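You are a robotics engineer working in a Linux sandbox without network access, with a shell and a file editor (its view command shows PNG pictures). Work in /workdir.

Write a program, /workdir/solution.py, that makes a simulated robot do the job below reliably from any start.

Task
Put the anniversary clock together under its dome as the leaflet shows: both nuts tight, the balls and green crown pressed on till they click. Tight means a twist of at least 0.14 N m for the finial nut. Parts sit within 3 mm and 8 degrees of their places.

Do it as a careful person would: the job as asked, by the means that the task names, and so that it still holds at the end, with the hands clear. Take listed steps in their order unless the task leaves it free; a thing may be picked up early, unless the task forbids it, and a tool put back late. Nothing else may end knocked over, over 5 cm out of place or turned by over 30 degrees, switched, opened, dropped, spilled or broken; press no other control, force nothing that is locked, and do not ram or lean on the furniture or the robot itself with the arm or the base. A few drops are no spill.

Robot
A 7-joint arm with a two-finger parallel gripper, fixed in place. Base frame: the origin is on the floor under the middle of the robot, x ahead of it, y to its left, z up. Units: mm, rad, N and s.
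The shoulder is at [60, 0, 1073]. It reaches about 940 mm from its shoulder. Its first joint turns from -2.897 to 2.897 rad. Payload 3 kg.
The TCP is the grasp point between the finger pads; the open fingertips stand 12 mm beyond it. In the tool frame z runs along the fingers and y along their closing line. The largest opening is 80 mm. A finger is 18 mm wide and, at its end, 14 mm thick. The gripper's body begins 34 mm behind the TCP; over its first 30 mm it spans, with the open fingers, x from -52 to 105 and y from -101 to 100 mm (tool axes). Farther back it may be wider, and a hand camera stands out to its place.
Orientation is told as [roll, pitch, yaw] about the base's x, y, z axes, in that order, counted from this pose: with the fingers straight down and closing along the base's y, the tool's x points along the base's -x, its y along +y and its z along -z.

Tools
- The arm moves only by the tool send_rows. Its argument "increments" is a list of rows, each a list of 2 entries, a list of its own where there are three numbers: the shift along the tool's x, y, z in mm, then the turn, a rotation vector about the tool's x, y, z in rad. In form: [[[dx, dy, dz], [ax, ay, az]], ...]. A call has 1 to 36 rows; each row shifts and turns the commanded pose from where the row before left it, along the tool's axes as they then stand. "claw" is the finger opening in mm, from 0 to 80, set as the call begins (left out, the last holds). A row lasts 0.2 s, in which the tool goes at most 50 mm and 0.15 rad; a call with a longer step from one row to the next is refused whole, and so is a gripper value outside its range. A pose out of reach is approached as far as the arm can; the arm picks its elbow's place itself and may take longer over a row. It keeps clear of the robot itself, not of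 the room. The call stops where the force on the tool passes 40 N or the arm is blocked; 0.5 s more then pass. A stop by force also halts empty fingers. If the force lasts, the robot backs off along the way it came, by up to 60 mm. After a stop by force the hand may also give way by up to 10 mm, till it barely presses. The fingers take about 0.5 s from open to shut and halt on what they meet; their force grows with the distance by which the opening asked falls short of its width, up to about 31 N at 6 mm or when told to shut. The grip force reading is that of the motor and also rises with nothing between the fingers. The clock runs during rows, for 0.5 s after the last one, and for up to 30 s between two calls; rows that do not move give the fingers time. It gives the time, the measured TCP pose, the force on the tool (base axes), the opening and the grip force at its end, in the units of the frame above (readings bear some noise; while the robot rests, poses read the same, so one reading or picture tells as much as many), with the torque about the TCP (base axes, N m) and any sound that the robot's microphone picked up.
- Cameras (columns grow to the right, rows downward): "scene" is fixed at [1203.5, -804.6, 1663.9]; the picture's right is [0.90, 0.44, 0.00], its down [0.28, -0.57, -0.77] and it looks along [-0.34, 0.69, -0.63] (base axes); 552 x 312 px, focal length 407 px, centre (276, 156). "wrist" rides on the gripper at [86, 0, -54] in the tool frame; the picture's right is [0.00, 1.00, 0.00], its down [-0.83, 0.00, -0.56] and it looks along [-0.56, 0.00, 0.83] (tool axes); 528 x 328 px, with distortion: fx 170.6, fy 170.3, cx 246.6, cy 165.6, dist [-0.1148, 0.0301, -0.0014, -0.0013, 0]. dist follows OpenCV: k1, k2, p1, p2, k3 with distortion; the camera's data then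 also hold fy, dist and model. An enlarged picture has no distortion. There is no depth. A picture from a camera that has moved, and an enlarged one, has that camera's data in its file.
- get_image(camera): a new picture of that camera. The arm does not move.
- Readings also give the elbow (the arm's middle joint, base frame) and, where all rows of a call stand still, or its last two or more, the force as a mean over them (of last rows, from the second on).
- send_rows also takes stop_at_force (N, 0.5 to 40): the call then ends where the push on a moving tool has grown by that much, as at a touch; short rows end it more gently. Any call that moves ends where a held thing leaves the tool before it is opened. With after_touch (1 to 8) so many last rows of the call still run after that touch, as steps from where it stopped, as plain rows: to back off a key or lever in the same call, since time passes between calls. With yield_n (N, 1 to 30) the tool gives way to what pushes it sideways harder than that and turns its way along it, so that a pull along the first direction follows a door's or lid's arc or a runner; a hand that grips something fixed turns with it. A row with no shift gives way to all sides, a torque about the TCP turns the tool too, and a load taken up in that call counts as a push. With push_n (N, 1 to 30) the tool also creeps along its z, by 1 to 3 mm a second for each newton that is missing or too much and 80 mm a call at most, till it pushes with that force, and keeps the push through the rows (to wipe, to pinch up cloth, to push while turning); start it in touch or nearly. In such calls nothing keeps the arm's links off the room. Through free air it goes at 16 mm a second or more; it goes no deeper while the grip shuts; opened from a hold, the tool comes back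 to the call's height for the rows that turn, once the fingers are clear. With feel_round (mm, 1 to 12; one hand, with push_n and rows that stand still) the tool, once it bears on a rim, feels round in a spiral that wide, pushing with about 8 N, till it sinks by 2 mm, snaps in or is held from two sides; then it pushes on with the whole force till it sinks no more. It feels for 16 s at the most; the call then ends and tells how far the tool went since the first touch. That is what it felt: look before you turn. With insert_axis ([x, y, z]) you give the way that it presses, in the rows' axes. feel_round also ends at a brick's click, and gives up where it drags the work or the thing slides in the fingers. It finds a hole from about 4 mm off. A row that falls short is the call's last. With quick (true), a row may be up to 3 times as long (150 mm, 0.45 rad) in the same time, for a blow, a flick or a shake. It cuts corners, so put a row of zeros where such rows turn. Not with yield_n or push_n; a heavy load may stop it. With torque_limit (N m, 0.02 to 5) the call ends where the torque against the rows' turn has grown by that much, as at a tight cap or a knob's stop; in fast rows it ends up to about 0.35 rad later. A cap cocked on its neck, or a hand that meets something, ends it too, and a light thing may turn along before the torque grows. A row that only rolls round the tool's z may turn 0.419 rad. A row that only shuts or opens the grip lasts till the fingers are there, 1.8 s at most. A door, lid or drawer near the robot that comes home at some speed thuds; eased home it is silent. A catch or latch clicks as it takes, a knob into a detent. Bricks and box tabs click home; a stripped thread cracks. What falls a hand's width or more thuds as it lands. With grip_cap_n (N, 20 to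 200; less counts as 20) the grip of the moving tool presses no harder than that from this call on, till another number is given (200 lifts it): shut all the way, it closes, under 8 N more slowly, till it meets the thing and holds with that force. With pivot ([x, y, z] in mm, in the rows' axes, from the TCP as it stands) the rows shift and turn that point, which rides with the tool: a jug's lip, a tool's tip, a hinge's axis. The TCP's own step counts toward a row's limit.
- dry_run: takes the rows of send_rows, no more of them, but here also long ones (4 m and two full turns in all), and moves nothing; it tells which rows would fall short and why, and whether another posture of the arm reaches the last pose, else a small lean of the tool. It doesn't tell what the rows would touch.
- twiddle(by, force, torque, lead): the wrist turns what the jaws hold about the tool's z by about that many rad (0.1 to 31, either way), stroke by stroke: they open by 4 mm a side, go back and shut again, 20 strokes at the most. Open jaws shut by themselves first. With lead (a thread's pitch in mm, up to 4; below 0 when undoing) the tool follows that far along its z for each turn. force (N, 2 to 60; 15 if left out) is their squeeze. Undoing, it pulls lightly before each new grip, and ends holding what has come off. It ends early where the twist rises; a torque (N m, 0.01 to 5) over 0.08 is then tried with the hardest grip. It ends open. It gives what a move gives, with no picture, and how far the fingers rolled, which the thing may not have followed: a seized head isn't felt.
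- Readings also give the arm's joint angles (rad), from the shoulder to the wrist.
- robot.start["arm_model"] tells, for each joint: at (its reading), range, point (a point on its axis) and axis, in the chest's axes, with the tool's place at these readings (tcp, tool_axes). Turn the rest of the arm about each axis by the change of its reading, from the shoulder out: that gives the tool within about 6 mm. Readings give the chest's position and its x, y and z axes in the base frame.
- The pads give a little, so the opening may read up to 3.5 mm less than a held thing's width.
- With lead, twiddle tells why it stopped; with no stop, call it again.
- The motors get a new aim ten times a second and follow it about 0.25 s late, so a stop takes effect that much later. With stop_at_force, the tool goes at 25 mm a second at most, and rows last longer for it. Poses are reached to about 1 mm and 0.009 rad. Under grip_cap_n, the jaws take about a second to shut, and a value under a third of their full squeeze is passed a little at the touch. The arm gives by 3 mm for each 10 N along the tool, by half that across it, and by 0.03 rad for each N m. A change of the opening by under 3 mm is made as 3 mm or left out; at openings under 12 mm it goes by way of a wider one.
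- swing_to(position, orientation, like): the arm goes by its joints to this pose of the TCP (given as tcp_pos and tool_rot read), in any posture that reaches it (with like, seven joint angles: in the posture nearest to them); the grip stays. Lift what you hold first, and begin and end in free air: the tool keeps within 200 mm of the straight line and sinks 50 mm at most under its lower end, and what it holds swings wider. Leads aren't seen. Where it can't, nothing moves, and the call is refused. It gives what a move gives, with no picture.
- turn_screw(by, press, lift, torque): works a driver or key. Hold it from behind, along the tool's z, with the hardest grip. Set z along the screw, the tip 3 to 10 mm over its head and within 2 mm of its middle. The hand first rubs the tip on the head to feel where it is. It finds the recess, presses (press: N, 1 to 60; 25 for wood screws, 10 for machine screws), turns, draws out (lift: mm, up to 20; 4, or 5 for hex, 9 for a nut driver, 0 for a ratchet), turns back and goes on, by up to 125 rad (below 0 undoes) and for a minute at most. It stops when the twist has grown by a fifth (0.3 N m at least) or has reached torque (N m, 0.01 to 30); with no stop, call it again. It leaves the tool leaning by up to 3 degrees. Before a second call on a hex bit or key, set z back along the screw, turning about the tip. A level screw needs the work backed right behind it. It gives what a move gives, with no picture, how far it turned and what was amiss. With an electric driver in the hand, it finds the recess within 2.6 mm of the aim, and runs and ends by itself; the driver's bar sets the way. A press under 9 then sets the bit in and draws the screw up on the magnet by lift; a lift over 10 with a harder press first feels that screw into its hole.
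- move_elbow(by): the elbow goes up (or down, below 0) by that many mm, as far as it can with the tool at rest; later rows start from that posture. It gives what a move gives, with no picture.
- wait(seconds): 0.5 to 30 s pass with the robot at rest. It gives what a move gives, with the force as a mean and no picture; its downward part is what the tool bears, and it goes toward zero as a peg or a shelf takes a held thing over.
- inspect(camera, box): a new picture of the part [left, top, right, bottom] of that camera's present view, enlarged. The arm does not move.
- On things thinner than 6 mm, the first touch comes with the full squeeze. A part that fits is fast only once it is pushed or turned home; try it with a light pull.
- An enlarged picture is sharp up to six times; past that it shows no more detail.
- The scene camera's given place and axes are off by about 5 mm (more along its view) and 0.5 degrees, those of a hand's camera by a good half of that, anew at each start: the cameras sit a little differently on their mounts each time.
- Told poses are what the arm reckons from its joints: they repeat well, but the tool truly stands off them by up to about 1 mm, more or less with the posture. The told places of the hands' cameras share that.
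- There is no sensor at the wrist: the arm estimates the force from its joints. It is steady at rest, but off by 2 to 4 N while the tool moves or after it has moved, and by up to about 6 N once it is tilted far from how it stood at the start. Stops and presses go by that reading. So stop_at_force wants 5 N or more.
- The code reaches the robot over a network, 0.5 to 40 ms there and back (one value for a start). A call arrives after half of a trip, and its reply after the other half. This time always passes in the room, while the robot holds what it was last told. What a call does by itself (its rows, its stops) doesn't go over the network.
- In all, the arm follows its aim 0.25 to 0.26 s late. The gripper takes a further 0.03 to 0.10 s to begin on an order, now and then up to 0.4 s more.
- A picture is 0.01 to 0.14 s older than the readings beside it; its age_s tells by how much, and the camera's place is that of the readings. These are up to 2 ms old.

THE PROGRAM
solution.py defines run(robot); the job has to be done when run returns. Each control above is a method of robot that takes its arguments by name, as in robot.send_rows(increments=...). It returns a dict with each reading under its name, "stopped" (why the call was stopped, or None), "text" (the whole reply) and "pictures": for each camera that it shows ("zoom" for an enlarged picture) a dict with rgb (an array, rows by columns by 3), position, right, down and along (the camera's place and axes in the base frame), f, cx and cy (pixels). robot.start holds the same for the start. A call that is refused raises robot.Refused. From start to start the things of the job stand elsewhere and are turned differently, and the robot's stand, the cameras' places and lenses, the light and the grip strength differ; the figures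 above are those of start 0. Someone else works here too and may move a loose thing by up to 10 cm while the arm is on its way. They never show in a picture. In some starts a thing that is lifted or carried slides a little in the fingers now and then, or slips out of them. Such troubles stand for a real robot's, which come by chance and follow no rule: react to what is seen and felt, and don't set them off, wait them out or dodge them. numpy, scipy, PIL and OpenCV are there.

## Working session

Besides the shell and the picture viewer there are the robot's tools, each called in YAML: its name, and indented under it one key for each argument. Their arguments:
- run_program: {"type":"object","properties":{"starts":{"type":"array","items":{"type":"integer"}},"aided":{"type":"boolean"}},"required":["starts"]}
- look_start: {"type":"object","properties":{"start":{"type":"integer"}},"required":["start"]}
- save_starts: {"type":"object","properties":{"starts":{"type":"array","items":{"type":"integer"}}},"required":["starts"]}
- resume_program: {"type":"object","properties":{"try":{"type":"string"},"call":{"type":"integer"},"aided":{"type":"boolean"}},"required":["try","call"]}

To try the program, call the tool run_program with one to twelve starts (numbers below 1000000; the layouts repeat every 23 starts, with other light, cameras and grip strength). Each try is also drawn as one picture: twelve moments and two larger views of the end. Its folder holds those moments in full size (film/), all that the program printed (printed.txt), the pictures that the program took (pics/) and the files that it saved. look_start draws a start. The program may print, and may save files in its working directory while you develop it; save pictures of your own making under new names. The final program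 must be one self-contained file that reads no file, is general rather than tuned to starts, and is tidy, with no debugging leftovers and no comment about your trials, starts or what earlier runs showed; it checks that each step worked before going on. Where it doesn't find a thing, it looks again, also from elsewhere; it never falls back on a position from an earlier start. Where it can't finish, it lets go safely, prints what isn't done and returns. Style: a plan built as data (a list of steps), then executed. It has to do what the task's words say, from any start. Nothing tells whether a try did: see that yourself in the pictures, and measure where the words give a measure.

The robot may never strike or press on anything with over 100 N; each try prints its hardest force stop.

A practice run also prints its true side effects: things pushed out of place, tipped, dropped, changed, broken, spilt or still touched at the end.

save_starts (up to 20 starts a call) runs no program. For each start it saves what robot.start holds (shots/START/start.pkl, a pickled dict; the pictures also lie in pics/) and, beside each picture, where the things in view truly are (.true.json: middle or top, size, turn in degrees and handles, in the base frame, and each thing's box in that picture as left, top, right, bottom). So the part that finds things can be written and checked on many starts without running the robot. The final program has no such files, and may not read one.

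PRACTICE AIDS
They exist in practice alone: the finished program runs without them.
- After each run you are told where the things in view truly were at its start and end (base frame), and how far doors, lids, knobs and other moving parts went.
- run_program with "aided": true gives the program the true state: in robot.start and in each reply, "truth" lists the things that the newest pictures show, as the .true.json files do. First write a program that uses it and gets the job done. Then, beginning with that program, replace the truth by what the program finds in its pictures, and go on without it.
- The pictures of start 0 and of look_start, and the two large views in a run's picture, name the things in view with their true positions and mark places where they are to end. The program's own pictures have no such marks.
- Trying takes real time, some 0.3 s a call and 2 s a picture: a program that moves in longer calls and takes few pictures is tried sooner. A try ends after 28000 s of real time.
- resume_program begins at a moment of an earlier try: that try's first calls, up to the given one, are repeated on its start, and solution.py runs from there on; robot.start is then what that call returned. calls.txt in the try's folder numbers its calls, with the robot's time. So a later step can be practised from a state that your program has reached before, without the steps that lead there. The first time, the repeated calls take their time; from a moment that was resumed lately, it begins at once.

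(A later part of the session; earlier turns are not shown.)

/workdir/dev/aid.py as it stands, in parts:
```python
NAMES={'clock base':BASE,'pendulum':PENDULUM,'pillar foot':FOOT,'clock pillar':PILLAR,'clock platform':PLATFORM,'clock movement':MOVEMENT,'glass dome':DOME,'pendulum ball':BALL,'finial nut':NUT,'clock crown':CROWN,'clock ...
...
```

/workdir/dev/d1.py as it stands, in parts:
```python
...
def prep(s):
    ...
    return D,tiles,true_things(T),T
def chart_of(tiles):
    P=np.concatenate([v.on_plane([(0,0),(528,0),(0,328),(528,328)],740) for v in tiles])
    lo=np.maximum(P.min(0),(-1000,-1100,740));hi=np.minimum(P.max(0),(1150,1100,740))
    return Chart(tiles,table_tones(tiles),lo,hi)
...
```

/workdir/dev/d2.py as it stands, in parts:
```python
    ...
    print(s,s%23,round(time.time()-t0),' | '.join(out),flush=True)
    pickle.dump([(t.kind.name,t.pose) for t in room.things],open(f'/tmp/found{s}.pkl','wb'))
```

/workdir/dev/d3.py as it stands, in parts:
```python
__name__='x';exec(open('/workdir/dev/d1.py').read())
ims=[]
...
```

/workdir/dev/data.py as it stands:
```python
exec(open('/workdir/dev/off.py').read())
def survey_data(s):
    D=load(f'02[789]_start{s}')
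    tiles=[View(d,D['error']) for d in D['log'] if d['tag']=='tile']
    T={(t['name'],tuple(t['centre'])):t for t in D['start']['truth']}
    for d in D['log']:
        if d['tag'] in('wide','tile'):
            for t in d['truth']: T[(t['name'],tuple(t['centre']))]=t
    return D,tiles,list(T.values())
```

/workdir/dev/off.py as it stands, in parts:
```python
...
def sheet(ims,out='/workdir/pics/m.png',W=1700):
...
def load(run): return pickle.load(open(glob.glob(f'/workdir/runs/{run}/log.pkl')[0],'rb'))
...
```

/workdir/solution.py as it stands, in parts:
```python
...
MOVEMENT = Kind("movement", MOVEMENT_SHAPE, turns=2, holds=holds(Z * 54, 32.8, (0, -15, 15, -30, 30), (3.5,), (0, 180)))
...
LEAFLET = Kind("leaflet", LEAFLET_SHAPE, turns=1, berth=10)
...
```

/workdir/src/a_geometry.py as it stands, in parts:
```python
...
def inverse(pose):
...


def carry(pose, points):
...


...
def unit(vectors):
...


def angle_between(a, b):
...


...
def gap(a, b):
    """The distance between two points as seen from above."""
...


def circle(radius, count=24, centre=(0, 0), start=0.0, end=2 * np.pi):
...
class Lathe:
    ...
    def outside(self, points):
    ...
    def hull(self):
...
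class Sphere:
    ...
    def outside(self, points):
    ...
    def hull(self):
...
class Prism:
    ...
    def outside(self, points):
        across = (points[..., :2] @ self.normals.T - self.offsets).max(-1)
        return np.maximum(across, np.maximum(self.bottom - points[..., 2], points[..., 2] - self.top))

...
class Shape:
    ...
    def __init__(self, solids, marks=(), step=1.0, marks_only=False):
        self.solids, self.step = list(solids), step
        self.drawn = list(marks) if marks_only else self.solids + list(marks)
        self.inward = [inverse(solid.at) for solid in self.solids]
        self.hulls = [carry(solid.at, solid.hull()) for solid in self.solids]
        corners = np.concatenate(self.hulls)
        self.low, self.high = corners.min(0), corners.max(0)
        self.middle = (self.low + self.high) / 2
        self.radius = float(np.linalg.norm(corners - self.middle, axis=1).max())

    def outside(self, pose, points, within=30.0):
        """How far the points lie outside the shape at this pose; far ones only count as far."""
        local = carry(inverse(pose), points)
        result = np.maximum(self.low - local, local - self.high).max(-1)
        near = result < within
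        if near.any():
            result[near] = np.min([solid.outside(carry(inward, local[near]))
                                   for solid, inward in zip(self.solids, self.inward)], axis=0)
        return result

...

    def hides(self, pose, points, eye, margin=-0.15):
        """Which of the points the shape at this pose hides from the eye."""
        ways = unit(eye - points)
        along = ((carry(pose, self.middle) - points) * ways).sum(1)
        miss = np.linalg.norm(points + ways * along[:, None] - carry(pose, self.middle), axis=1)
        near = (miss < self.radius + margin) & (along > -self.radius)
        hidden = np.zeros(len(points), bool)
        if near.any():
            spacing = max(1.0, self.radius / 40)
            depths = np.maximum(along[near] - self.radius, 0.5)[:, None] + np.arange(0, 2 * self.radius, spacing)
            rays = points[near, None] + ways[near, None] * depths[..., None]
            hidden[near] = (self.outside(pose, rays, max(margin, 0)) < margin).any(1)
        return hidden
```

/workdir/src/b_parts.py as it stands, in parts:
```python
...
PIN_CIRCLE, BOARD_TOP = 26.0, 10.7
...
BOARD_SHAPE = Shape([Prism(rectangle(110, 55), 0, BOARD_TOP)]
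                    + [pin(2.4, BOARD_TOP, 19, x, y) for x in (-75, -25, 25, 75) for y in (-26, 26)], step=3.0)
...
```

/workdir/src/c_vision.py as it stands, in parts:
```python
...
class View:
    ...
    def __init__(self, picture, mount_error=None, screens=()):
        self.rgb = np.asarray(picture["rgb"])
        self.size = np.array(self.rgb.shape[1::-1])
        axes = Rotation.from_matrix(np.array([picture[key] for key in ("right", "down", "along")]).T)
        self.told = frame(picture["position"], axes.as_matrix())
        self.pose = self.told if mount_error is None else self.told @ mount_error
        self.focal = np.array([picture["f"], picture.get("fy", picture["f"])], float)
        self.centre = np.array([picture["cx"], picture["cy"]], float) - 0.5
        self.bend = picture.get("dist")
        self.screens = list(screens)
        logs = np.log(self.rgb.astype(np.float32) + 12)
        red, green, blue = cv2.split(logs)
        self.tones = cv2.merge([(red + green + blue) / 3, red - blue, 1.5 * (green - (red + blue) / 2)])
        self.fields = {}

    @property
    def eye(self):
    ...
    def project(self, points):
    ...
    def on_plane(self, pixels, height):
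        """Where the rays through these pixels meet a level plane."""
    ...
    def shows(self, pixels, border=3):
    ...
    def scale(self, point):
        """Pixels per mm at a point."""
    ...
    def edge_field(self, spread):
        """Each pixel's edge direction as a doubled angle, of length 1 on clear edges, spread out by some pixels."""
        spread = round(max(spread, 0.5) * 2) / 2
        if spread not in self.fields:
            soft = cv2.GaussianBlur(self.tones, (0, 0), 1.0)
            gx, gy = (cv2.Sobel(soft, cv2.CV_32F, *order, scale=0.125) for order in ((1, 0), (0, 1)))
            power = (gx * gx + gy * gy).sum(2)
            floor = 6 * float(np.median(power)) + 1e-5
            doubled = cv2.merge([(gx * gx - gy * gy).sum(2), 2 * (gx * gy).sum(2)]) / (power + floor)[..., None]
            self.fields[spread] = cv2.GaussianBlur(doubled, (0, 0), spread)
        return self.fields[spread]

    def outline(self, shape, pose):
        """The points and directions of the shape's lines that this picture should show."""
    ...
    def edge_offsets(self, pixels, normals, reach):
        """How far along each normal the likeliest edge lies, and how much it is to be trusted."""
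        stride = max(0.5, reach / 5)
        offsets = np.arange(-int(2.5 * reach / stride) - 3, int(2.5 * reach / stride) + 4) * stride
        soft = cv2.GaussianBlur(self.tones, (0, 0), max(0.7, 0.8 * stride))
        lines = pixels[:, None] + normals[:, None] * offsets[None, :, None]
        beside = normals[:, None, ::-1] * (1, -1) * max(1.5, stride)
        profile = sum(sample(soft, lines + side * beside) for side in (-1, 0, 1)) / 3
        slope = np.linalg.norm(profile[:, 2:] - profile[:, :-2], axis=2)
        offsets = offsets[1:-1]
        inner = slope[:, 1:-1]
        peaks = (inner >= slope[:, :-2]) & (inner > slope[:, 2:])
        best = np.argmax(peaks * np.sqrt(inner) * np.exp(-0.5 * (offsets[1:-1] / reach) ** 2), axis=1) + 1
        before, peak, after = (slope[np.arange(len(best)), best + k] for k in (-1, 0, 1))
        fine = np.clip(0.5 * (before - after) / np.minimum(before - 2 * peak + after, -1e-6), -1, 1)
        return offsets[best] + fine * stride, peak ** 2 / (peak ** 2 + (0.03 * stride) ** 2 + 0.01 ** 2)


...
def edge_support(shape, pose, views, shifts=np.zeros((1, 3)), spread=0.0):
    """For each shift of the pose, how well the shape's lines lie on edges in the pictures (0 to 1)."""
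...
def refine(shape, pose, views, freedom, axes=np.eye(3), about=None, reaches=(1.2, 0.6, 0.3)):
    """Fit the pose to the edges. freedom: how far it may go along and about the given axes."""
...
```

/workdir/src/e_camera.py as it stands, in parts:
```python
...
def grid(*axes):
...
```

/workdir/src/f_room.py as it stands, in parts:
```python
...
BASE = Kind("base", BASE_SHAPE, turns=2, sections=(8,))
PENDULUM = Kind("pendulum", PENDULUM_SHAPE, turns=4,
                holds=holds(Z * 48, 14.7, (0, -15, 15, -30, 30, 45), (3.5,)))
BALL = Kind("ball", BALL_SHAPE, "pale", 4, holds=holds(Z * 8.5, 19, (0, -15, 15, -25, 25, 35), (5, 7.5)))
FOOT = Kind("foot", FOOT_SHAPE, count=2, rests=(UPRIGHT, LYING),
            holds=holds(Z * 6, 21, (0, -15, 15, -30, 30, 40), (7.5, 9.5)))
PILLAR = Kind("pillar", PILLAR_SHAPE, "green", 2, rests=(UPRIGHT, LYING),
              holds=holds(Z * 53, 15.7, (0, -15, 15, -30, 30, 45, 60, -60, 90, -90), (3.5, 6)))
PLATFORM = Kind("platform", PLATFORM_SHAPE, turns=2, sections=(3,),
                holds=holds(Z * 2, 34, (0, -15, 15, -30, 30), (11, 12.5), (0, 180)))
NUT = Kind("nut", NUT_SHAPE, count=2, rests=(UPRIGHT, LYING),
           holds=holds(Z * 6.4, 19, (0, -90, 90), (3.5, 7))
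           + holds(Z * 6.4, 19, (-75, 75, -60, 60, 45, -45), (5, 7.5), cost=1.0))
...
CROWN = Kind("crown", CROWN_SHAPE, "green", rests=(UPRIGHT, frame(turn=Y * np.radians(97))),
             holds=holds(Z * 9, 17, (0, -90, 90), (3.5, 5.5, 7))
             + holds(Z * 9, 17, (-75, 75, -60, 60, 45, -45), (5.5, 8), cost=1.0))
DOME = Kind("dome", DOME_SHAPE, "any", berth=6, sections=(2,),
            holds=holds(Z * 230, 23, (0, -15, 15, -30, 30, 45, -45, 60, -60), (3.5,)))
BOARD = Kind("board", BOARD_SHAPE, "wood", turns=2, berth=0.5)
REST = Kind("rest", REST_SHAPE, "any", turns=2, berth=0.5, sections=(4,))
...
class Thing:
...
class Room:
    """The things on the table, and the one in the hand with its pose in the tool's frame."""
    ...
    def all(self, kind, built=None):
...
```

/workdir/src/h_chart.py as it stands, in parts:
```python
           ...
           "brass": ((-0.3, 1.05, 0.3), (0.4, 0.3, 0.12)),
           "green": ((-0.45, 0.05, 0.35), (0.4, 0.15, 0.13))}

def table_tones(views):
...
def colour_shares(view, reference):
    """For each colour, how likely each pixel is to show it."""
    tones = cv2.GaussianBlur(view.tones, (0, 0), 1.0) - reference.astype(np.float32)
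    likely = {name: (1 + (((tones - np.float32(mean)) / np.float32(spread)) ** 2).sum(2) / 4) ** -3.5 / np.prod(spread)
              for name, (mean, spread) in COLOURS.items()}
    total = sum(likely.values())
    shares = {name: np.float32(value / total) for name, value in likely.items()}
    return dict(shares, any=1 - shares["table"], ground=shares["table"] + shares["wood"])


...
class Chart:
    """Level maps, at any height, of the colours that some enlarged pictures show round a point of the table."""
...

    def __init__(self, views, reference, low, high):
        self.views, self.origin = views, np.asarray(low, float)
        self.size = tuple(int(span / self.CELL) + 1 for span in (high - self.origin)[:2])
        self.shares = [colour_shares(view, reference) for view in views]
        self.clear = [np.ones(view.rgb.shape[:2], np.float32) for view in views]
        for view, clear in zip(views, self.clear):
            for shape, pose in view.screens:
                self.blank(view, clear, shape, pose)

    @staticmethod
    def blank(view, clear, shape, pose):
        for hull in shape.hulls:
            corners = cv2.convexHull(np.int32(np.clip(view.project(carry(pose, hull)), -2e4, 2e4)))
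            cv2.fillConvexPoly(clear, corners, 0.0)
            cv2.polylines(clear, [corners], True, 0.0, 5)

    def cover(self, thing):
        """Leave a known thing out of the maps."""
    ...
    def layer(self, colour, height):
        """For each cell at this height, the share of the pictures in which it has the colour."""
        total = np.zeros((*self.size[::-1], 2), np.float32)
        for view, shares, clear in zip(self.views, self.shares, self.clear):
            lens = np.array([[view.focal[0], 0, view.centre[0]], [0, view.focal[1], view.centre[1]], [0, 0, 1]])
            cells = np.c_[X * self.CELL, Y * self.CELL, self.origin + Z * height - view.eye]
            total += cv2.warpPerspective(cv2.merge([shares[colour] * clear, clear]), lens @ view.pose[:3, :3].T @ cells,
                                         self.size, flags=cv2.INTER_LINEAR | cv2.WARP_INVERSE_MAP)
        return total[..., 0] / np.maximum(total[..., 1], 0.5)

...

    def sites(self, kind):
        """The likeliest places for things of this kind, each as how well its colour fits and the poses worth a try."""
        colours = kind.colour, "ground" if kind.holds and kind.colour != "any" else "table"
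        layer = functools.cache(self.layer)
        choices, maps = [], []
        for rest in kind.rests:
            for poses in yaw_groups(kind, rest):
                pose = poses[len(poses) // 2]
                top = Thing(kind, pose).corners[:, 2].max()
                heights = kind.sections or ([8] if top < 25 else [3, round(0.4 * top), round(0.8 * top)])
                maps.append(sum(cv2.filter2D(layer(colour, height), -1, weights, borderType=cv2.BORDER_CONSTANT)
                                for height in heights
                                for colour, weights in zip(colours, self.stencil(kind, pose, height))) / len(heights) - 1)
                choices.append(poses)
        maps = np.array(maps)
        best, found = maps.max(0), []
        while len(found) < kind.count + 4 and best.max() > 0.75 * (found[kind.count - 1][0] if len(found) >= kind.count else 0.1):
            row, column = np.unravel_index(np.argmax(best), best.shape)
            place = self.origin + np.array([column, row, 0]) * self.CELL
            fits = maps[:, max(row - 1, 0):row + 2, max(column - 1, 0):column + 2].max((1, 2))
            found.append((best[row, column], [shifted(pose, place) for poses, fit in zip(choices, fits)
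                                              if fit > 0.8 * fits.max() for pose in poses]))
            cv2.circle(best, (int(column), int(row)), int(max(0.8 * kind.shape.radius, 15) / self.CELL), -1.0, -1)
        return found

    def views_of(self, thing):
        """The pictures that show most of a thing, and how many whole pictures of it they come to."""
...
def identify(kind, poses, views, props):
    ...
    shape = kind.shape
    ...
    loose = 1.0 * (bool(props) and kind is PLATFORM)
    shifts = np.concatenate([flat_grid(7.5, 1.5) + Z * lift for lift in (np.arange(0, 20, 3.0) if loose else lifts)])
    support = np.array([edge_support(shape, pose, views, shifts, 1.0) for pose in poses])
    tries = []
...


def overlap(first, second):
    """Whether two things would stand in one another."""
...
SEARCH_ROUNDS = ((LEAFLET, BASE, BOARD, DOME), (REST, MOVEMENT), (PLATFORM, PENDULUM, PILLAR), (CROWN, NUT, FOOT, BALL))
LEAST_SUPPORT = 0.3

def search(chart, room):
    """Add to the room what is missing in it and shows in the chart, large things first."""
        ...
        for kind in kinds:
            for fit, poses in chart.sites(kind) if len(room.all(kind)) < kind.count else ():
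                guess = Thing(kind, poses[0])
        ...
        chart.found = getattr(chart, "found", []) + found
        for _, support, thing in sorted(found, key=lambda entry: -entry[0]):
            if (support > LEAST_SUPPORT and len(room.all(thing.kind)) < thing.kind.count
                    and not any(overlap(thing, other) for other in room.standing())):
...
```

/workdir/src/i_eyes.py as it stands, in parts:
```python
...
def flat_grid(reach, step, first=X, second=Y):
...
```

```bash
sleep 45; sort /tmp/a /tmp/b
```

```text
46 0 40 leaf 64 | base 69 | boar 65 | rest 76 ~31 | dome 78 | move 58 ~30 | plat 81 | pend 49 ~10 | pill 78 73 | crow 43 | nut ~55 45 ~52 | foot 86 73 ~47 | ball 70 66 65 55
47 1 47 leaf 97 | base 75 | boar 69 | rest 67 ~28 | dome 85 | move 67 ~42 | plat 82 | pend 49!!(4,0) ~5 | pill 81 85 ~17 | crow 46 | nut ~61 53!!(4,1) 37 | foot 84 84 ~55 | ball 71 64 60!!(4,0) 66 ~37
48 2 45 leaf 92!!(20,0) | base 78 | boar 71 | rest 83 | dome 86 | move 73 ~40 | plat 87 | pend 60 | pill 85 39!!(32,90) ~30 | crow 53 | nut ~64 50 49 | foot 86 83 ~53 | ball 75!!(4,0) 77 72 65
49 3 59 leaf 96 | base 72 | boar 61 | rest 78 ~32 | dome 87 | move 41!!(7,0) ~28 | plat 79 | pend 47 ~10 | pill 82 72 | crow 43 | nut 50 ~41 ~41 MISSING | foot 75 72 ~37 | ball 65 64 59 49 ~36
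50 4 33 leaf 95 | base 77 | boar 66 | rest 51 ~35 | dome 93 | move 70 ~28 | plat 85 | pend 49 | pill 81 ~13 MISSING | crow 52 | nut 46 ~54 47 | foot 83 83 ~49 | ball 63 56 66 63 ~34
51 5 46 leaf 96!!(19,0) | base 81 | boar 65 | rest 81 | dome 83 | move 63 ~37 | plat 83 | pend 51 ~9 | pill 79 75 ~34 | crow 49 | nut 48 41 ~38 | foot 83 86 ~53 | ball 64 66 65 62
52 6 57 leaf 95 | base 80 | boar 64 | rest 83 | dome 83 | move 67 ~29 | plat 90 | pend 55 ~12 | pill 81 80 ~24 | crow 49 | nut 56 ~42 47 | foot 84 81 ~48 | ball 70 65 64 33 ~42
53 7 51 leaf 95 | base 77!!(4,0) | boar 64 | rest 66 ~41 | dome 87 | move 67 ~27 | plat 86 | pend 51!!(4,0) ~9 | pill 84!!(4,0) 80 | crow 40!!(4,2) | nut ~44 43 37 | foot 79!!(6,0) 78 ~45 | ball 72 62 63 48!!(5,0)
54 8 62 leaf 98 ~55 | base 81 | boar 64 | rest 83 ~31 | dome 84 | move 65 ~12 | plat 88 | pend 47 ~11 | pill 85 83 ~26 | crow 43 | nut 38 33 ~37 | foot 81 81 ~51 | ball 72 70 69 64
55 9 49 leaf 92 | base 67 | boar 63 | rest 78 | dome 83 | move 65 ~29 | plat 82 | pend 43 ~14 | pill 69 69 ~11 | crow 41 | nut 54 ~59 50 | foot 77 73 ~53 | ball 62 63 57 46
56 10 36 leaf 94 | base 70 | boar 67 | rest 71 ~37 | dome 83 | move 67 ~42 | plat 83 | pend 49 | pill 79 80 ~41 | crow 46 | nut 56 ~61 47 | foot 81 80 ~52 | ball 64 63 52 33!!(5,0) ~36
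57 11 46 leaf 88 | base 74 | boar 64 | rest 80 ~30 | dome 83 | move 61 ~27 | plat 82 | pend 49 | pill 75 76 | crow 35 | nut 46 ~29(2) ~38 MISSING | foot 77 86!!(4,0) ~48 | ball 67 67 60 49
58 12 58 leaf 87 | base 74 | boar 62 | rest 67 ~26 | dome 87 | move 44!!(5,0) ~23 | plat 66 | pend 52 ~7 | pill 78!!(4,0) 77 | crow 39 | nut ~64 42 ~36 MISSING | foot 77 75 ~52 | ball 63 65!!(4,0) 46 43!!(801,0) ~36
59 13 48 leaf 96 | base 76 | boar 68 | rest 53 ~33 | dome 89 | move 65 ~24 | plat 84 | pend 50 | pill 82 82 | crow 49!!(4,1) | nut ~57 ~56 42 MISSING | foot 89 89 ~47 | ball 76 76 60 55
60 14 51 leaf 94!!(21,0) | base 73 | boar 56 | rest 78 | dome 86 | move 64 ~41 | plat 84 | pend 51 | pill 66 ~29 ~18 MISSING | crow 46 | nut ~64 56 53 | foot 84 80 ~54 | ball 62 67 63 43 ~40
61 15 62 leaf 50 | base 78 | boar 60 | rest 80 | dome 84 | move 71 ~26 | plat 83 | pend 52 ~12 | pill 78 76 | crow 50 | nut ~44 ~43 56 | foot 76 77 ~40 | ball 68 61 52!!(7,0) 76 ~27
62 16 49 leaf 98 | base 77 | boar 66 | rest 83 ~31 | dome 86 | move 70 ~32 | plat 90 | pend 55 ~11 | pill 85 83 | crow 50 | nut ~57 ~44 51 | foot 78 76 ~50 | ball 68 65 65 63
63 17 49 leaf 96 | base 76 | boar 60 | rest 78 ~21 | dome 84 | move 52 ~41 | plat 85 | pend 48 | pill 78 79 ~44 | crow 39 | nut ~43 ~43 45 | foot 78 77!!(4,0) ~58 | ball 65 69 62 67!!(5,0) ~44
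64 18 54 leaf 97 | base 77 | boar 68 | rest 69 ~28 | dome 85 | move 69 ~44 | plat 82 ~48 | pend 52 ~8 | pill 74 84 ~25 | crow 49 | nut ~61 46 ~40 | foot 83 82 ~52 | ball 69 69 69 58 ~35
65 19 37 leaf 96 | base 73 | boar 62 | rest 66 ~28 | dome 78 | move 63 | plat 82 | pend 51 | pill 82 80 | crow 60 | nut ~47 46 41 | foot 81 86 ~45 | ball 65 61 62 47 ~27
66 20 53 leaf 96 | base 75 | boar 64 | rest 83 ~32 | dome 91 | move 72 ~39 | plat 82 | pend 55 ~10 | pill 84 77 ~43 | crow 51 | nut 46 42 ~42 | foot 81 80 ~53 | ball 67 67 62 ~29 ~26 MISSING
67 21 49 leaf 98 | base 80 | boar 68 | rest 80 ~30 | dome 90 | move 65 ~36 | plat 82 | pend 55 ~6 | pill 81 81 | crow 51 | nut ~68 48 ~39 | foot 84 79 ~54 | ball 58 58!!(5,0) 61 55!!(4,0)
68 22 42 leaf 96 | base 74 | boar 70 | rest 78 ~25 | dome 90 | move 63 ~34 | plat 87 | pend 53 ~23 | pill 83 83 | crow 50 | nut 55 51 ~31 | foot 82 71 ~50 | ball 63 60 58 30!!(287,0) ~29
```

```bash
cd /workdir; cat > dev/d4.py <<'E'
__name__='x';exec(open('/workdir/dev/d1.py').read())
K={k.name:k for k in NAMES.values()};ims=[]
for s in map(int,sys.argv[1:]):
    D,tiles,TT,T=prep(s);F=[Thing(K[n],p) for n,p in pickle.load(open(f'/tmp/found{s}.pkl','rb'))]
    for t in TT:
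        if t.kind is LEAFLET or any(f.kind is t.kind and np.linalg.norm(f.middle-t.middle)<(6.5 if t.kind is not MOVEMENT else 4.5) for f in F): continue
        row=[]
        for v in sorted([v for v in tiles if v.shows(v.project(t.middle))],key=lambda v:-v.scale(t.middle))[:3]:
            px=v.project(t.middle);h=(t.kind.shape.radius+25)*v.scale(t.middle);k=75/h
            im=cv2.warpAffine(v.rgb,np.array([[k,0,75-k*px[0]],[0,k,75-k*px[1]]]),(150,150),flags=cv2.INTER_CUBIC)
            im=(255*(im/255.)**.7).astype(np.uint8)
            for f in F:
                if gap(f.middle,t.middle)<80 and f.kind is not LEAFLET:
                    for u,w in (v.project(v.outline(f.kind.shape,f.pose)[0])-px)*k+75: cv2.circle(im,(int(u),int(w)),0,(255,0,255))
            row.append(im)
        im=np.concatenate((row+[np.zeros((150,150,3),np.uint8)]*3)[:3],0)
        cv2.putText(im,f'{s} {t.kind.name[:4]}',(0,10),0,.38,(255,255,0));ims.append(im)
sheet(ims,W=1950)
E
python3 dev/d4.py 48 49 50 57 58 59 60 66 68
```

```text
(no output)
```

View /workdir/pics/m.png

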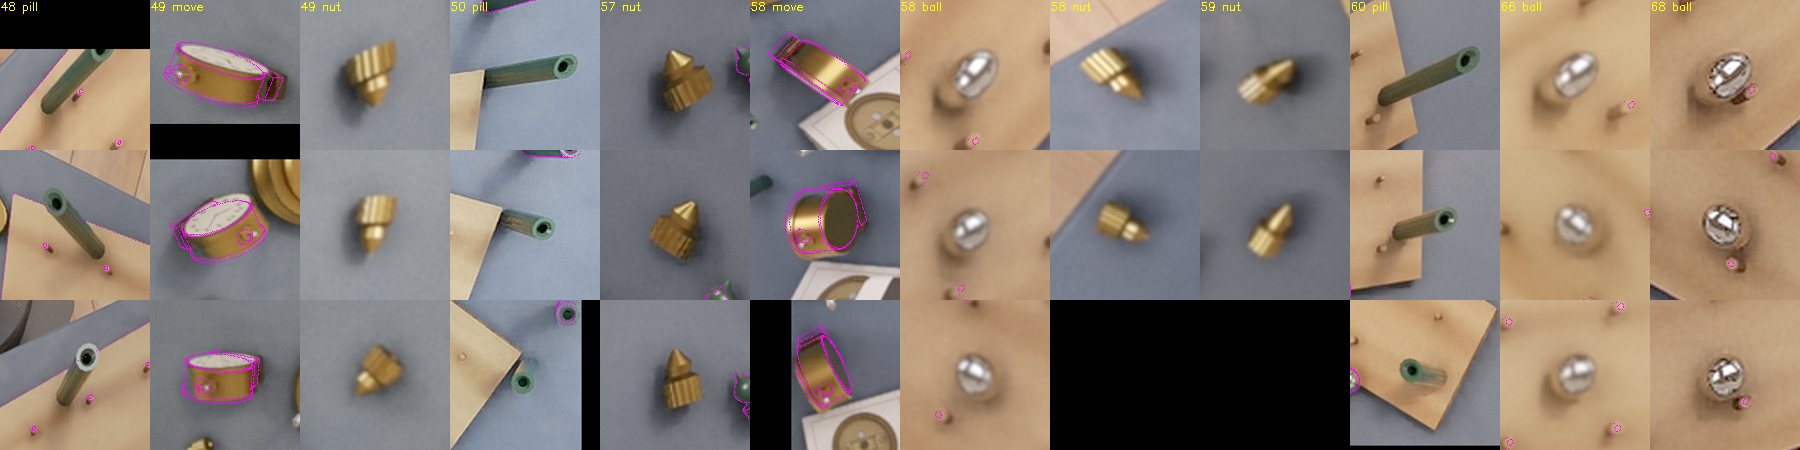

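```bash
cd /workdir; python3 - <<'E'
p='src/h_chart.py';s=open(p).read()
s=s.replace('"green": ((-0.45, 0.05, 0.35), (0.4, 0.15, 0.13))','"green": ((-0.5, 0.15, 0.37), (0.4, 0.24, 0.12))')
s=s.replace('''        layer = functools.cache(self.layer)
''','''        cells = grid(*[np.arange(size) * self.CELL for size in self.size], [BOARD_TOP / 2]) + self.origin
        on_board = np.zeros(self.size[::-1], bool)
        for board in boards:
            on_board |= (BOARD_SHAPE.outside(board.pose, cells, 0) < 0).reshape(self.size).T

        @functools.cache
        def layer(colour, height):
            low = self.layer(colour, height)
            return np.where(on_board, self.layer(colour, height + BOARD_TOP), low) if boards else low

''').replace('def sites(self, kind):','def sites(self, kind, boards):').replace('chart.sites(kind) if','chart.sites(kind, room.all(BOARD)) if')
s=s.replace("flat_grid(7.5, 1.5)","flat_grid(6 + 0.15 * min(shape.radius, 50), 1.5)")
s=s.replace('''        for _, support, thing in sorted(found, key=lambda entry: -entry[0]):
            if (support > LEAST_SUPPORT and''','''        for score, support, thing in sorted(found, key=lambda entry: -entry[0]):
            if (score > LEAST_SCORE and''').replace('LEAST_SUPPORT = 0.3','LEAST_SCORE = 0.6')
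open(p,'w').write(s)
p='src/f_room.py';s=open(p).read()
s=s.replace('"pale", 4, holds','"pale", 4, sections=(12,), holds')
open(p,'w').write(s)
E
cat > dev/d2.py <<'E'
__name__='x';exec(open('/workdir/dev/d1.py').read())
for s in map(int,sys.argv[1:]):
    D,tiles,TT,T=prep(s);t0=time.time();c=chart_of(tiles);room=Room();search(c,room);out=[]
    for k in (LEAFLET,BASE,BOARD,REST,DOME,MOVEMENT,PLATFORM,PENDULUM,PILLAR,CROWN,NUT,FOOT,BALL):
        tr=[t for t in TT if t.kind is k];o=[];nrej=0
        for sc,sup,th in sorted([f for f in c.found if f[2].kind is k],key=lambda f:-f[0]):
            e=min([(np.linalg.norm(th.middle-t.middle),np.degrees(angle_between(th.pose[:3,2],t.pose[:3,2]) if k not in(BALL,FOOT,PILLAR,PLATFORM) else abs(th.tilt-t.tilt)*(k is not BALL))) for t in tr]+[(999,0)])
            acc=th in room.things
            bad=acc and tr and (e[0]>5.5 or e[1]>12) and k is not LEAFLET
            if not acc and e[0]>15 and (nrej or any(overlap(th,x) for x in room.things)): continue
            nrej+=not acc
            if acc and not bad and sc>0.95: continue
            if not acc and sc<0.55 and e[0]>15: continue
            o.append(('' if acc else '~')+f'{sc*100:.0f}/{sup*100:.0f}'+(f'!!({e[0]:.0f},{e[1]:.0f})' if bad else '' if acc or e[0]>15 else f'({e[0]:.0f})'))
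        if o or len(room.all(k))<k.count: out.append(k.name[:4]+' '+' '.join(o)+(' MISSING' if len(room.all(k))<k.count else ''))
    print(s,s%23,round(time.time()-t0),' | '.join(out),flush=True)
    pickle.dump([(t.kind.name,t.pose) for t in room.things],open(f'/tmp/found{s}.pkl','wb'))
E
export OMP_NUM_THREADS=1; python3 -m cProfile -s cumtime dev/d2.py 49 2>&1 | head -45 | cut -c1-150
```

```text
49 3 70 move ~64/27 | pend 74/47 | nut 90/44
         6417642 function calls (6394796 primitive calls) in 70.293 seconds

   Ordered by: cumulative time

   ncalls  tottime  percall  cumtime  percall filename:lineno(function)
    405/1    0.030    0.000   70.296   70.296 {built-in method builtins.exec}
        1    0.001    0.001   70.296   70.296 d2.py:1(<module>)
        1    0.009    0.009   69.241   69.241 <string>:179(search)
       31    0.009    0.000   51.414    1.659 <string>:151(identify)
     2296    0.203    0.000   41.026    0.018 <string>:79(outline)
    17014    4.698    0.000   36.192    0.002 <string>:240(hides)
      485    2.755    0.006   33.285    0.069 <string>:122(edge_support)
     5867    8.774    0.001   30.720    0.005 <string>:210(outside)
       81    0.024    0.000   18.111    0.224 <string>:161(refine)
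     2586    0.111    0.000   17.977    0.007 {built-in method builtins.sum}
       13    0.063    0.005   17.590    1.353 <string>:88(sites)
      709    0.009    0.000   16.974    0.024 <string>:107(<genexpr>)
   169468   14.761    0.000   14.761    0.000 {method 'reduce' of 'numpy.ufunc' objects}
      789    0.007    0.000   13.320    0.017 <string>:156(own_outline)
    10353    0.034    0.000   12.701    0.001 {method 'max' of 'numpy.ndarray' objects}
    10353    0.014    0.000   12.667    0.001 _methods.py:41(_amax)
       52    0.014    0.000   10.186    0.196 <string>:96(layer)
       96    0.545    0.006   10.173    0.106 <string>:63(layer)
     1536    9.337    0.006    9.337    0.006 {warpPerspective}
      506    6.476    0.013    6.476    0.013 {filter2D}
   107481    5.242    0.000    5.275    0.000 <string>:31(carry)
    10897    0.052    0.000    4.864    0.000 <string>:99(joined)
61587/56507    0.028    0.000    4.768    0.000 {built-in method builtins.max}
      112    0.000    0.000    4.742    0.042 <string>:164(<genexpr>)
     3114    0.006    0.000    4.621    0.001 <string>:171(<genexpr>)
     2367    0.158    0.000    4.615    0.002 <string>:137(edge_equations)
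     2296    0.118    0.000    4.427    0.002 <string>:232(lines)
     3691    0.948    0.000    4.081    0.001 <string>:160(outside)
     2367    0.555    0.000    3.546    0.001 <string>:95(edge_offsets)
     6993    0.317    0.000    3.068    0.000 <string>:117(lines)
     9435    2.128    0.000    2.955    0.000 <string>:112(outside)
     9104    0.098    0.000    2.387    0.000 <string>:10(sample)
     9104    1.728    0.000    1.728    0.000 {remap}
     2435    1.694    0.001    1.694    0.001 {GaussianBlur}
    25413    0.609    0.000    1.438    0.000 <string>:85(dots_along)
    15795    0.114    0.000    1.421    0.000 <string>:94(dots_round)
    92012    0.431    0.000    1.271    0.000 _linalg.py:2623(norm)
    63921    0.935    0.000    1.261    0.000 _index_tricks_impl.py:344(__getitem__)
       57    0.003    0.000    1.080    0.019 __init__.py:1(<module>)
```

```bash
cd /workdir; python3 - <<'E'
p='src/a_geometry.py';s=open(p).read()
a=s.index('    def hides(')
s=s[:a]+'''    def hides(self, pose, points, eye, margin=-0.15):
        """Which of the points the shape at this pose hides from the eye."""
        hidden = np.zeros(len(points), bool)
        ways, middle = unit(eye - points), carry(pose, self.middle)
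        along = np.maximum(((middle - points) * ways).sum(1, keepdims=True), 0)
        if not (np.linalg.norm(points + ways * along - middle, axis=1) < self.radius + margin).any():
            return hidden
        for solid, inward, box in zip(self.solids, self.inward, self.boxes):
            inward = inward @ inverse(pose)
            starts, slopes = carry(inward, points), ways @ inward[:3, :3].T + 1e-9
            first, second = (((corner + side * margin - starts) / slopes).T for corner, side in zip(box, (-1, 1)))
            near, far = np.minimum(first, second).max(0).clip(0.5), np.maximum(first, second).min(0)
            hit = np.flatnonzero((far > near) & ~hidden)
            if len(hit):
                depths = near[hit, None] + (far - near)[hit, None] * np.linspace(0.03, 0.97, 14)
                hidden[hit] = (solid.outside(starts[hit, None] + slopes[hit, None] * depths[..., None]) < margin).any(1)
        return hidden
'''
s=s.replace('''        self.hulls = [carry(solid.at, solid.hull()) for solid in self.solids]
''','''        self.boxes = [(solid.hull().min(0), solid.hull().max(0)) for solid in self.solids]
        self.hulls = [carry(solid.at, solid.hull()) for solid in self.solids]
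''')
s=s.replace('''        result = np.maximum(self.low - local, local - self.high).max(-1)
''','''        beyond = np.maximum(self.low - local, local - self.high)
        result = np.maximum(np.maximum(beyond[..., 0], beyond[..., 1]), beyond[..., 2])
''')
s=s.replace('''        across = (points[..., :2] @ self.normals.T - self.offsets).max(-1)
''','''        across = (self.normals @ points.reshape(-1, 3)[:, :2].T - self.offsets[:, None]).max(0).reshape(points.shape[:-1])
''')
open(p,'w').write(s)
p='src/h_chart.py';s=open(p).read()
a=s.index('    def __init__(self, views, reference');b=s.index('    @staticmethod')
s=s[:a]+'''    def __init__(self, views, reference, table):
        self.views, self.shares = views, [colour_shares(view, reference) for view in views]
        self.clear = [np.ones(view.rgb.shape[:2], np.float32) for view in views]
        seen = []
        for view, shares, clear in zip(views, self.shares, self.clear):
            for shape, pose in view.screens:
                self.blank(view, clear, shape, pose)
            seen.append(view.on_plane(8 * np.argwhere((shares["table"] * clear)[::8, ::8].T > 0.7), table))
        low, high = np.percentile(np.concatenate(seen), (0.2, 99.8), axis=0).clip(-1200, 1200)
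        self.origin = np.array([low[0] - 30, low[1] - 30, table])
        self.size = tuple(int((span + 60) / self.CELL) for span in (high - low)[:2])

'''+s[b:]
a=s.index('            lens = np.array');b=s.index('        return total[..., 0]')
s=s[:a]+'''            corners = view.on_plane(grid([0, view.size[0]], [0, view.size[1]]), self.origin[2] + height)
            corners = np.clip((corners - self.origin)[:, :2] / self.CELL, 0, self.size).astype(int)
            (left, top), (right, bottom) = corners.min(0), corners.max(0)
            if right > left and bottom > top:
                lens = np.array([[view.focal[0], 0, view.centre[0]], [0, view.focal[1], view.centre[1]], [0, 0, 1]])
                first = self.origin + (left * self.CELL, top * self.CELL, height)
                mapping = lens @ view.pose[:3, :3].T @ np.c_[X * self.CELL, Y * self.CELL, first - view.eye]
                total[top:bottom, left:right] += cv2.warpPerspective(
                    cv2.merge([shares[colour] * clear, clear]), mapping, (int(right - left), int(bottom - top)),
                    flags=cv2.INTER_LINEAR | cv2.WARP_INVERSE_MAP)
'''+s[b:]
open(p,'w').write(s)
p='src/c_vision.py';s=open(p).read()
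s=s.replace('''        self.fields = {}
''','''        self.fields = {}
        self.softened = functools.cache(lambda blur: cv2.GaussianBlur(self.tones, (0, 0), blur))
''').replace('soft = cv2.GaussianBlur(self.tones, (0, 0), 1.0)','soft = self.softened(1.0)').replace('soft = cv2.GaussianBlur(self.tones, (0, 0), max(0.7, 0.8 * stride))','soft = self.softened(round(max(0.7, 0.8 * stride), 1))')
open(p,'w').write(s)
p='dev/d1.py';s=open(p).read()
s=s[:s.index('def chart_of')]+'def chart_of(tiles): return Chart(tiles,table_tones(tiles),740.)\n'
open(p,'w').write(s)
E
sed -i 's/tones = cv2.GaussianBlur(view.tones, (0, 0), 1.0) - reference/tones = view.softened(1.0) - reference/' src/h_chart.py
export OMP_NUM_THREADS=1 OPENBLAS_NUM_THREADS=1; python3 dev/d2.py $(seq 46 2 68) > /tmp/a & python3 dev/d2.py $(seq 47 2 68) >/tmp/b; wait; sort /tmp/a /tmp/b
```

```text
46 0 16 leaf 82/64 | move ~70/29 | pend 89/49 | ball ~73/43
47 1 16 move ~101/42 | pend 88/48
48 2 21 move ~85/39 | pill 78/41!!(33,90)
49 3 22 move ~64/27 | pend 75/47 | nut 91/45
50 4 16 move ~70/27 | pill ~77/41 | ball ~64/34
51 5 20 move ~78/37 | pend 89/51 | pill ~75/34
52 6 22 move 93/48 ~68/32 | pend 81/55 | ball ~67/42
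53 7 18 leaf 93/96 | move ~74/32 | pend 88/51 | foot 160/79!!(6,0) 150/78!!(6,0)
54 8 21 leaf ~63/51 | move ~58/14 | pend 80/47
55 9 18 move ~75/29 | pend 89/44
56 10 15 move ~101/46 | pill ~94/41 | ball ~65/20
57 11 17 move ~68/22 | pend 91/47 | pill ~79/36
58 12 22 dome 91/87 | move ~60/23 | pend 89/52 ~57/14 | nut  MISSING | foot ~97/42 | ball ~79/41
59 13 16 rest ~78/22 | move ~60/24 | pend 87/51 | nut 91/46 MISSING
60 14 18 move ~87/41 | pend 87/51 | pill ~59/30 MISSING | ball ~68/40
61 15 17 move ~63/25 | pend 83/52 | nut  MISSING | foot ~96/39 | ball 137/52!!(7,0)
62 16 16 move ~66/26
63 17 17 move ~74/30 | pend 94/48 | nut ~71/25 | ball ~67/21
64 18 16 move ~60/45 | plat ~71/48 | pend 92/52 | pill ~101/54(11) | ball ~72/34
65 19 13 pend 94/51
66 20 20 rest ~84/20 | move ~82/39 | pend 92/55 | pill ~88/43 | ball ~66/27
67 21 18 rest ~81/17 | move ~82/36 | pend 90/55 | nut ~89/38(13) ~87/38(9)
68 22 18 dome 65/90 | move ~78/34 | ball ~64/28
```

```bash
cd /workdir; cat > dev/d5.py <<'E'
__name__='x';exec(open('/workdir/dev/d1.py').read())
K={k.name:k for k in NAMES.values()};ims=[]
for a in sys.argv[1:]:
    s,n=a.split(':');s=int(s);k=K[n]
    D,tiles,TT,T=prep(s);F=[Thing(K[n],p) for n,p in pickle.load(open(f'/tmp/found{s}.pkl','rb'))]
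    c=chart_of(tiles)
    for f in F:
        if f.kind in (LEAFLET,BASE,MOVEMENT)+((PLATFORM,PENDULUM,PILLAR) if k is not PILLAR else ()): c.cover(f)
    S=c.sites(k,[f for f in F if f.kind is BOARD])
    print(a,[(round(float(fit),2),len(P),min((round(gap(carry(P[0],k.shape.middle),t.middle)),t.kind.name) for t in TT)) for fit,P in S])
    for t in TT:
        if t.kind is k:
            V,n=c.views_of(t);print('   true',t.middle,round(n,1),edge_support(k.shape,refine(k.shape,t.pose,V,[3,3,1,0,0,.1],reaches=(3,2,1,.6)),V))
            i,j=((t.middle-c.origin)[:2]/3).astype(int);row=[]
            for h in ((13,35,60) if k is PILLAR else (8,)):
                L=np.stack([c.layer(x,h) for x in ('brass','green','ground')],-1)[max(j-12,0):j+13,max(i-12,0):i+13]
                ims.append(cv2.resize(np.uint8(L*255),None,fx=5,fy=5,interpolation=0))
sheet(ims)
E
python3 dev/d5.py 48:pillar 60:pillar 58:nut 59:nut 61:nut
```

```text
48:pillar [(0.64, 1, (2, 'pillar')), (0.39, 19, (2, 'crown')), (0.37, 12, (26, 'pillar')), (0.32, 6, (25, 'crown'))]
   true [467. 414. 771.] 2.8 [0.85]
   true [346. 235. 782.] 3.0 [0.84]
60:pillar [(0.64, 6, (3, 'pillar')), (0.39, 18, (2, 'crown')), (0.29, 6, (28, 'pillar'))]
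   true [275. 462. 782.] 3.0 [0.75]
   true [242. 351. 747.] 3.0 [-0.21]
58:nut [(0.66, 8, (3, 'nut')), (0.62, 14, (6, 'foot')), (0.58, 12, (7, 'foot'))]
   true [613.  47. 749.] 3.0 [0.44]
   true [ 801. -184.  749.] 2.0 [0.33]
59:nut [(0.6, 10, (6, 'foot')), (0.59, 17, (5, 'foot')), (0.46, 6, (11, 'foot')), (0.45, 4, (2, 'nut'))]
   true [ 465. -659.  749.] 2.3 [0.45]
   true [ 433. -723.  749.] 2.0 [0.43]
61:nut [(0.66, 12, (4, 'foot')), (0.66, 10, (6, 'foot')), (0.56, 6, (2, 'nut'))]
   true [392. 226. 749.] 3.0 [0.56]
   true [354. 128. 749.] 2.9 [0.53]
```

View /workdir/pics/m.png

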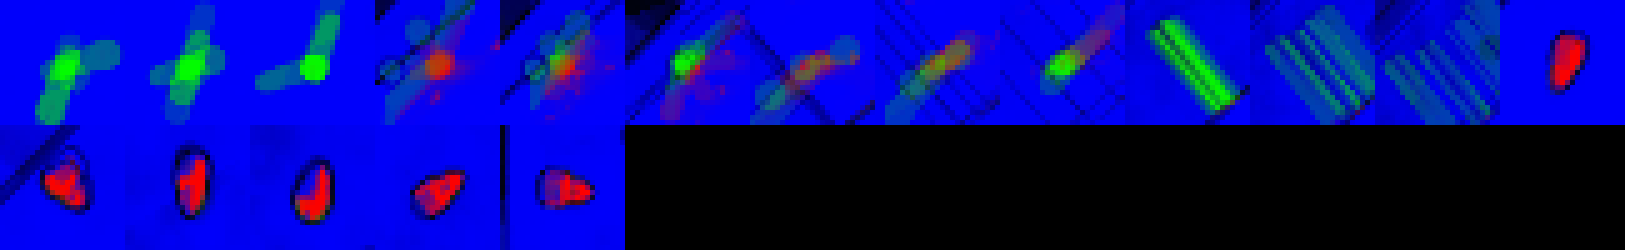

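```bash
cd /workdir; python3 - <<'E'
p='src/h_chart.py';s=open(p).read()
s=s.replace('''    return dict(shares, any=1 - shares["table"], ground=shares["table"] + shares["wood"])''','''    ground = shares["table"] + shares["wood"]
    for name in ("brass", "green"):
        shares[name] = 0.6 * shares[name] + 0.4 * (1 - ground)
    return dict(shares, any=1 - shares["table"], ground=ground)''')
s=s.replace('''"""For each colour, how likely each pixel is to show it."""''','''"""For each colour, how likely each pixel is to show it. Shiny parts may mirror other colours."""''')
s=s.replace("best.max() > 0.75 * (found[kind.count - 1][0] if len(found) >= kind.count else 0.1):","best.max() > 0.55 * (found[kind.count - 1][0] if len(found) >= kind.count else 0.1):")
s=s.replace("[3, round(0.4 * top), round(0.8 * top)]","[3, round(0.5 * top), round(0.9 * top)]")
open(p,'w').write(s)
E
export OMP_NUM_THREADS=1 OPENBLAS_NUM_THREADS=1; python3 dev/d2.py $(seq 46 2 68) > /tmp/a & python3 dev/d2.py $(seq 47 2 68) >/tmp/b; wait; sort /tmp/a /tmp/b
```

```text
46 0 19 leaf 82/64 | rest ~60/15 | move ~70/29 | pend 90/49 | pill ~74/36 | crow ~66/17(5) | nut ~79/29(15) | foot ~69/18 | ball ~73/43
47 1 22 leaf ~73/38 | move ~101/42 | pend 85/48 | pill ~70/33 | ball ~62/31
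48 2 22 leaf ~56/77 | move ~85/39 | plat ~73/51 | pill ~79/41 | crow ~79/24(7) | ball ~75/29
49 3 23 leaf ~61/45 | rest ~84/34 | move ~66/31 | pend 73/47 | pill ~104/59 | nut ~73/36 | ball ~60/27
50 4 16 rest ~66/18 | move ~70/27 | pill ~82/43 | nut ~77/33 | ball ~64/34
51 5 17 move ~78/37 | pend 86/51 | pill ~76/34 | crow ~88/29(13) | nut ~79/30 | ball ~73/30
52 6 19 leaf ~74/58 | rest ~69/22 | move 93/48 ~68/32 | pend 86/55 | pill ~57/31(12) | crow ~75/30(5) | ball ~67/42
53 7 17 leaf 93/96 | rest ~83/22 | move ~74/32 | pend 84/51 | crow ~73/22(9) | nut ~80/35(10) | foot 161/79!!(6,0) 152/78!!(6,0) | ball ~59/28
54 8 19 leaf ~75/60 | move ~71/36 | pend 77/47 | pill ~80/38 | crow ~77/28(10) | nut ~84/32(8) | ball ~61/26
55 9 17 move ~75/29 | pend 83/44 | crow ~90/33(8) | nut ~89/35 | ball ~55/26
56 10 17 leaf ~59/39 | rest ~68/20 | move ~101/46 | pill ~95/41 | nut ~88/38 ~88/36(12) | foot ~65/20 | ball ~65/20
57 11 17 move ~68/22 | pend 90/47 | pill ~82/44 | nut ~80/39 | ball ~64/37
58 12 22 leaf ~62/45 | dome 91/87 | move ~60/23 | plat ~74/48 | pend 85/52 | crow ~63/18(9) | nut 93/40 ~60/33 | foot ~86/76 | ball ~79/41
59 13 16 leaf ~66/40 | rest ~78/22 | move ~60/24 | pend 83/51 | nut 92/43 | ball ~58/38
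60 14 19 move ~87/41 | pend 88/51 | pill ~64/30 ~44/19(12) | crow ~70/19(11) | ball ~68/40
61 15 19 leaf ~72/32 | rest ~85/37 | move ~72/35 | pend 79/52 | pill ~79/38 | crow ~79/21(8) | ball 137/52!!(7,0) ~68/29
62 16 19 leaf ~86/72 | move ~71/32 | plat ~65/36 | crow ~79/26(8) | ball ~58/25
63 17 17 leaf ~68/53 | rest ~69/20 | move ~74/30 | pend 92/48 | pill ~84/45 | nut ~71/25 | foot ~66/27 | ball ~67/21
64 18 17 rest ~68/20 | move ~60/45 | plat ~71/47 | pend 90/52 | pill ~104/54(11) | crow ~72/20 | nut ~86/33(13) | foot ~73/49 | ball ~72/34
65 19 17 leaf ~70/57 | rest ~60/16 | move ~62/28 | pend 90/51 | pill ~62/23 | crow ~62/24 | nut ~79/32 ~70/28(12) | ball ~60/31
66 20 19 leaf ~80/61 | rest ~84/20 | move ~82/39 | pend 87/55 | pill ~91/43 | crow ~79/26(9) | nut ~74/32(15) | ball ~66/27
67 21 18 rest ~81/17 | move ~82/36 | pend 88/55 | crow ~85/27 | nut ~93/38(13) ~90/38(9) | ball ~57/28
68 22 20 rest ~79/22 | dome 65/90 | move ~78/34 | pend 94/53 | pill ~80/36 | crow ~91/40(12) | nut ~84/38 | foot ~84/68 | ball ~64/28
```

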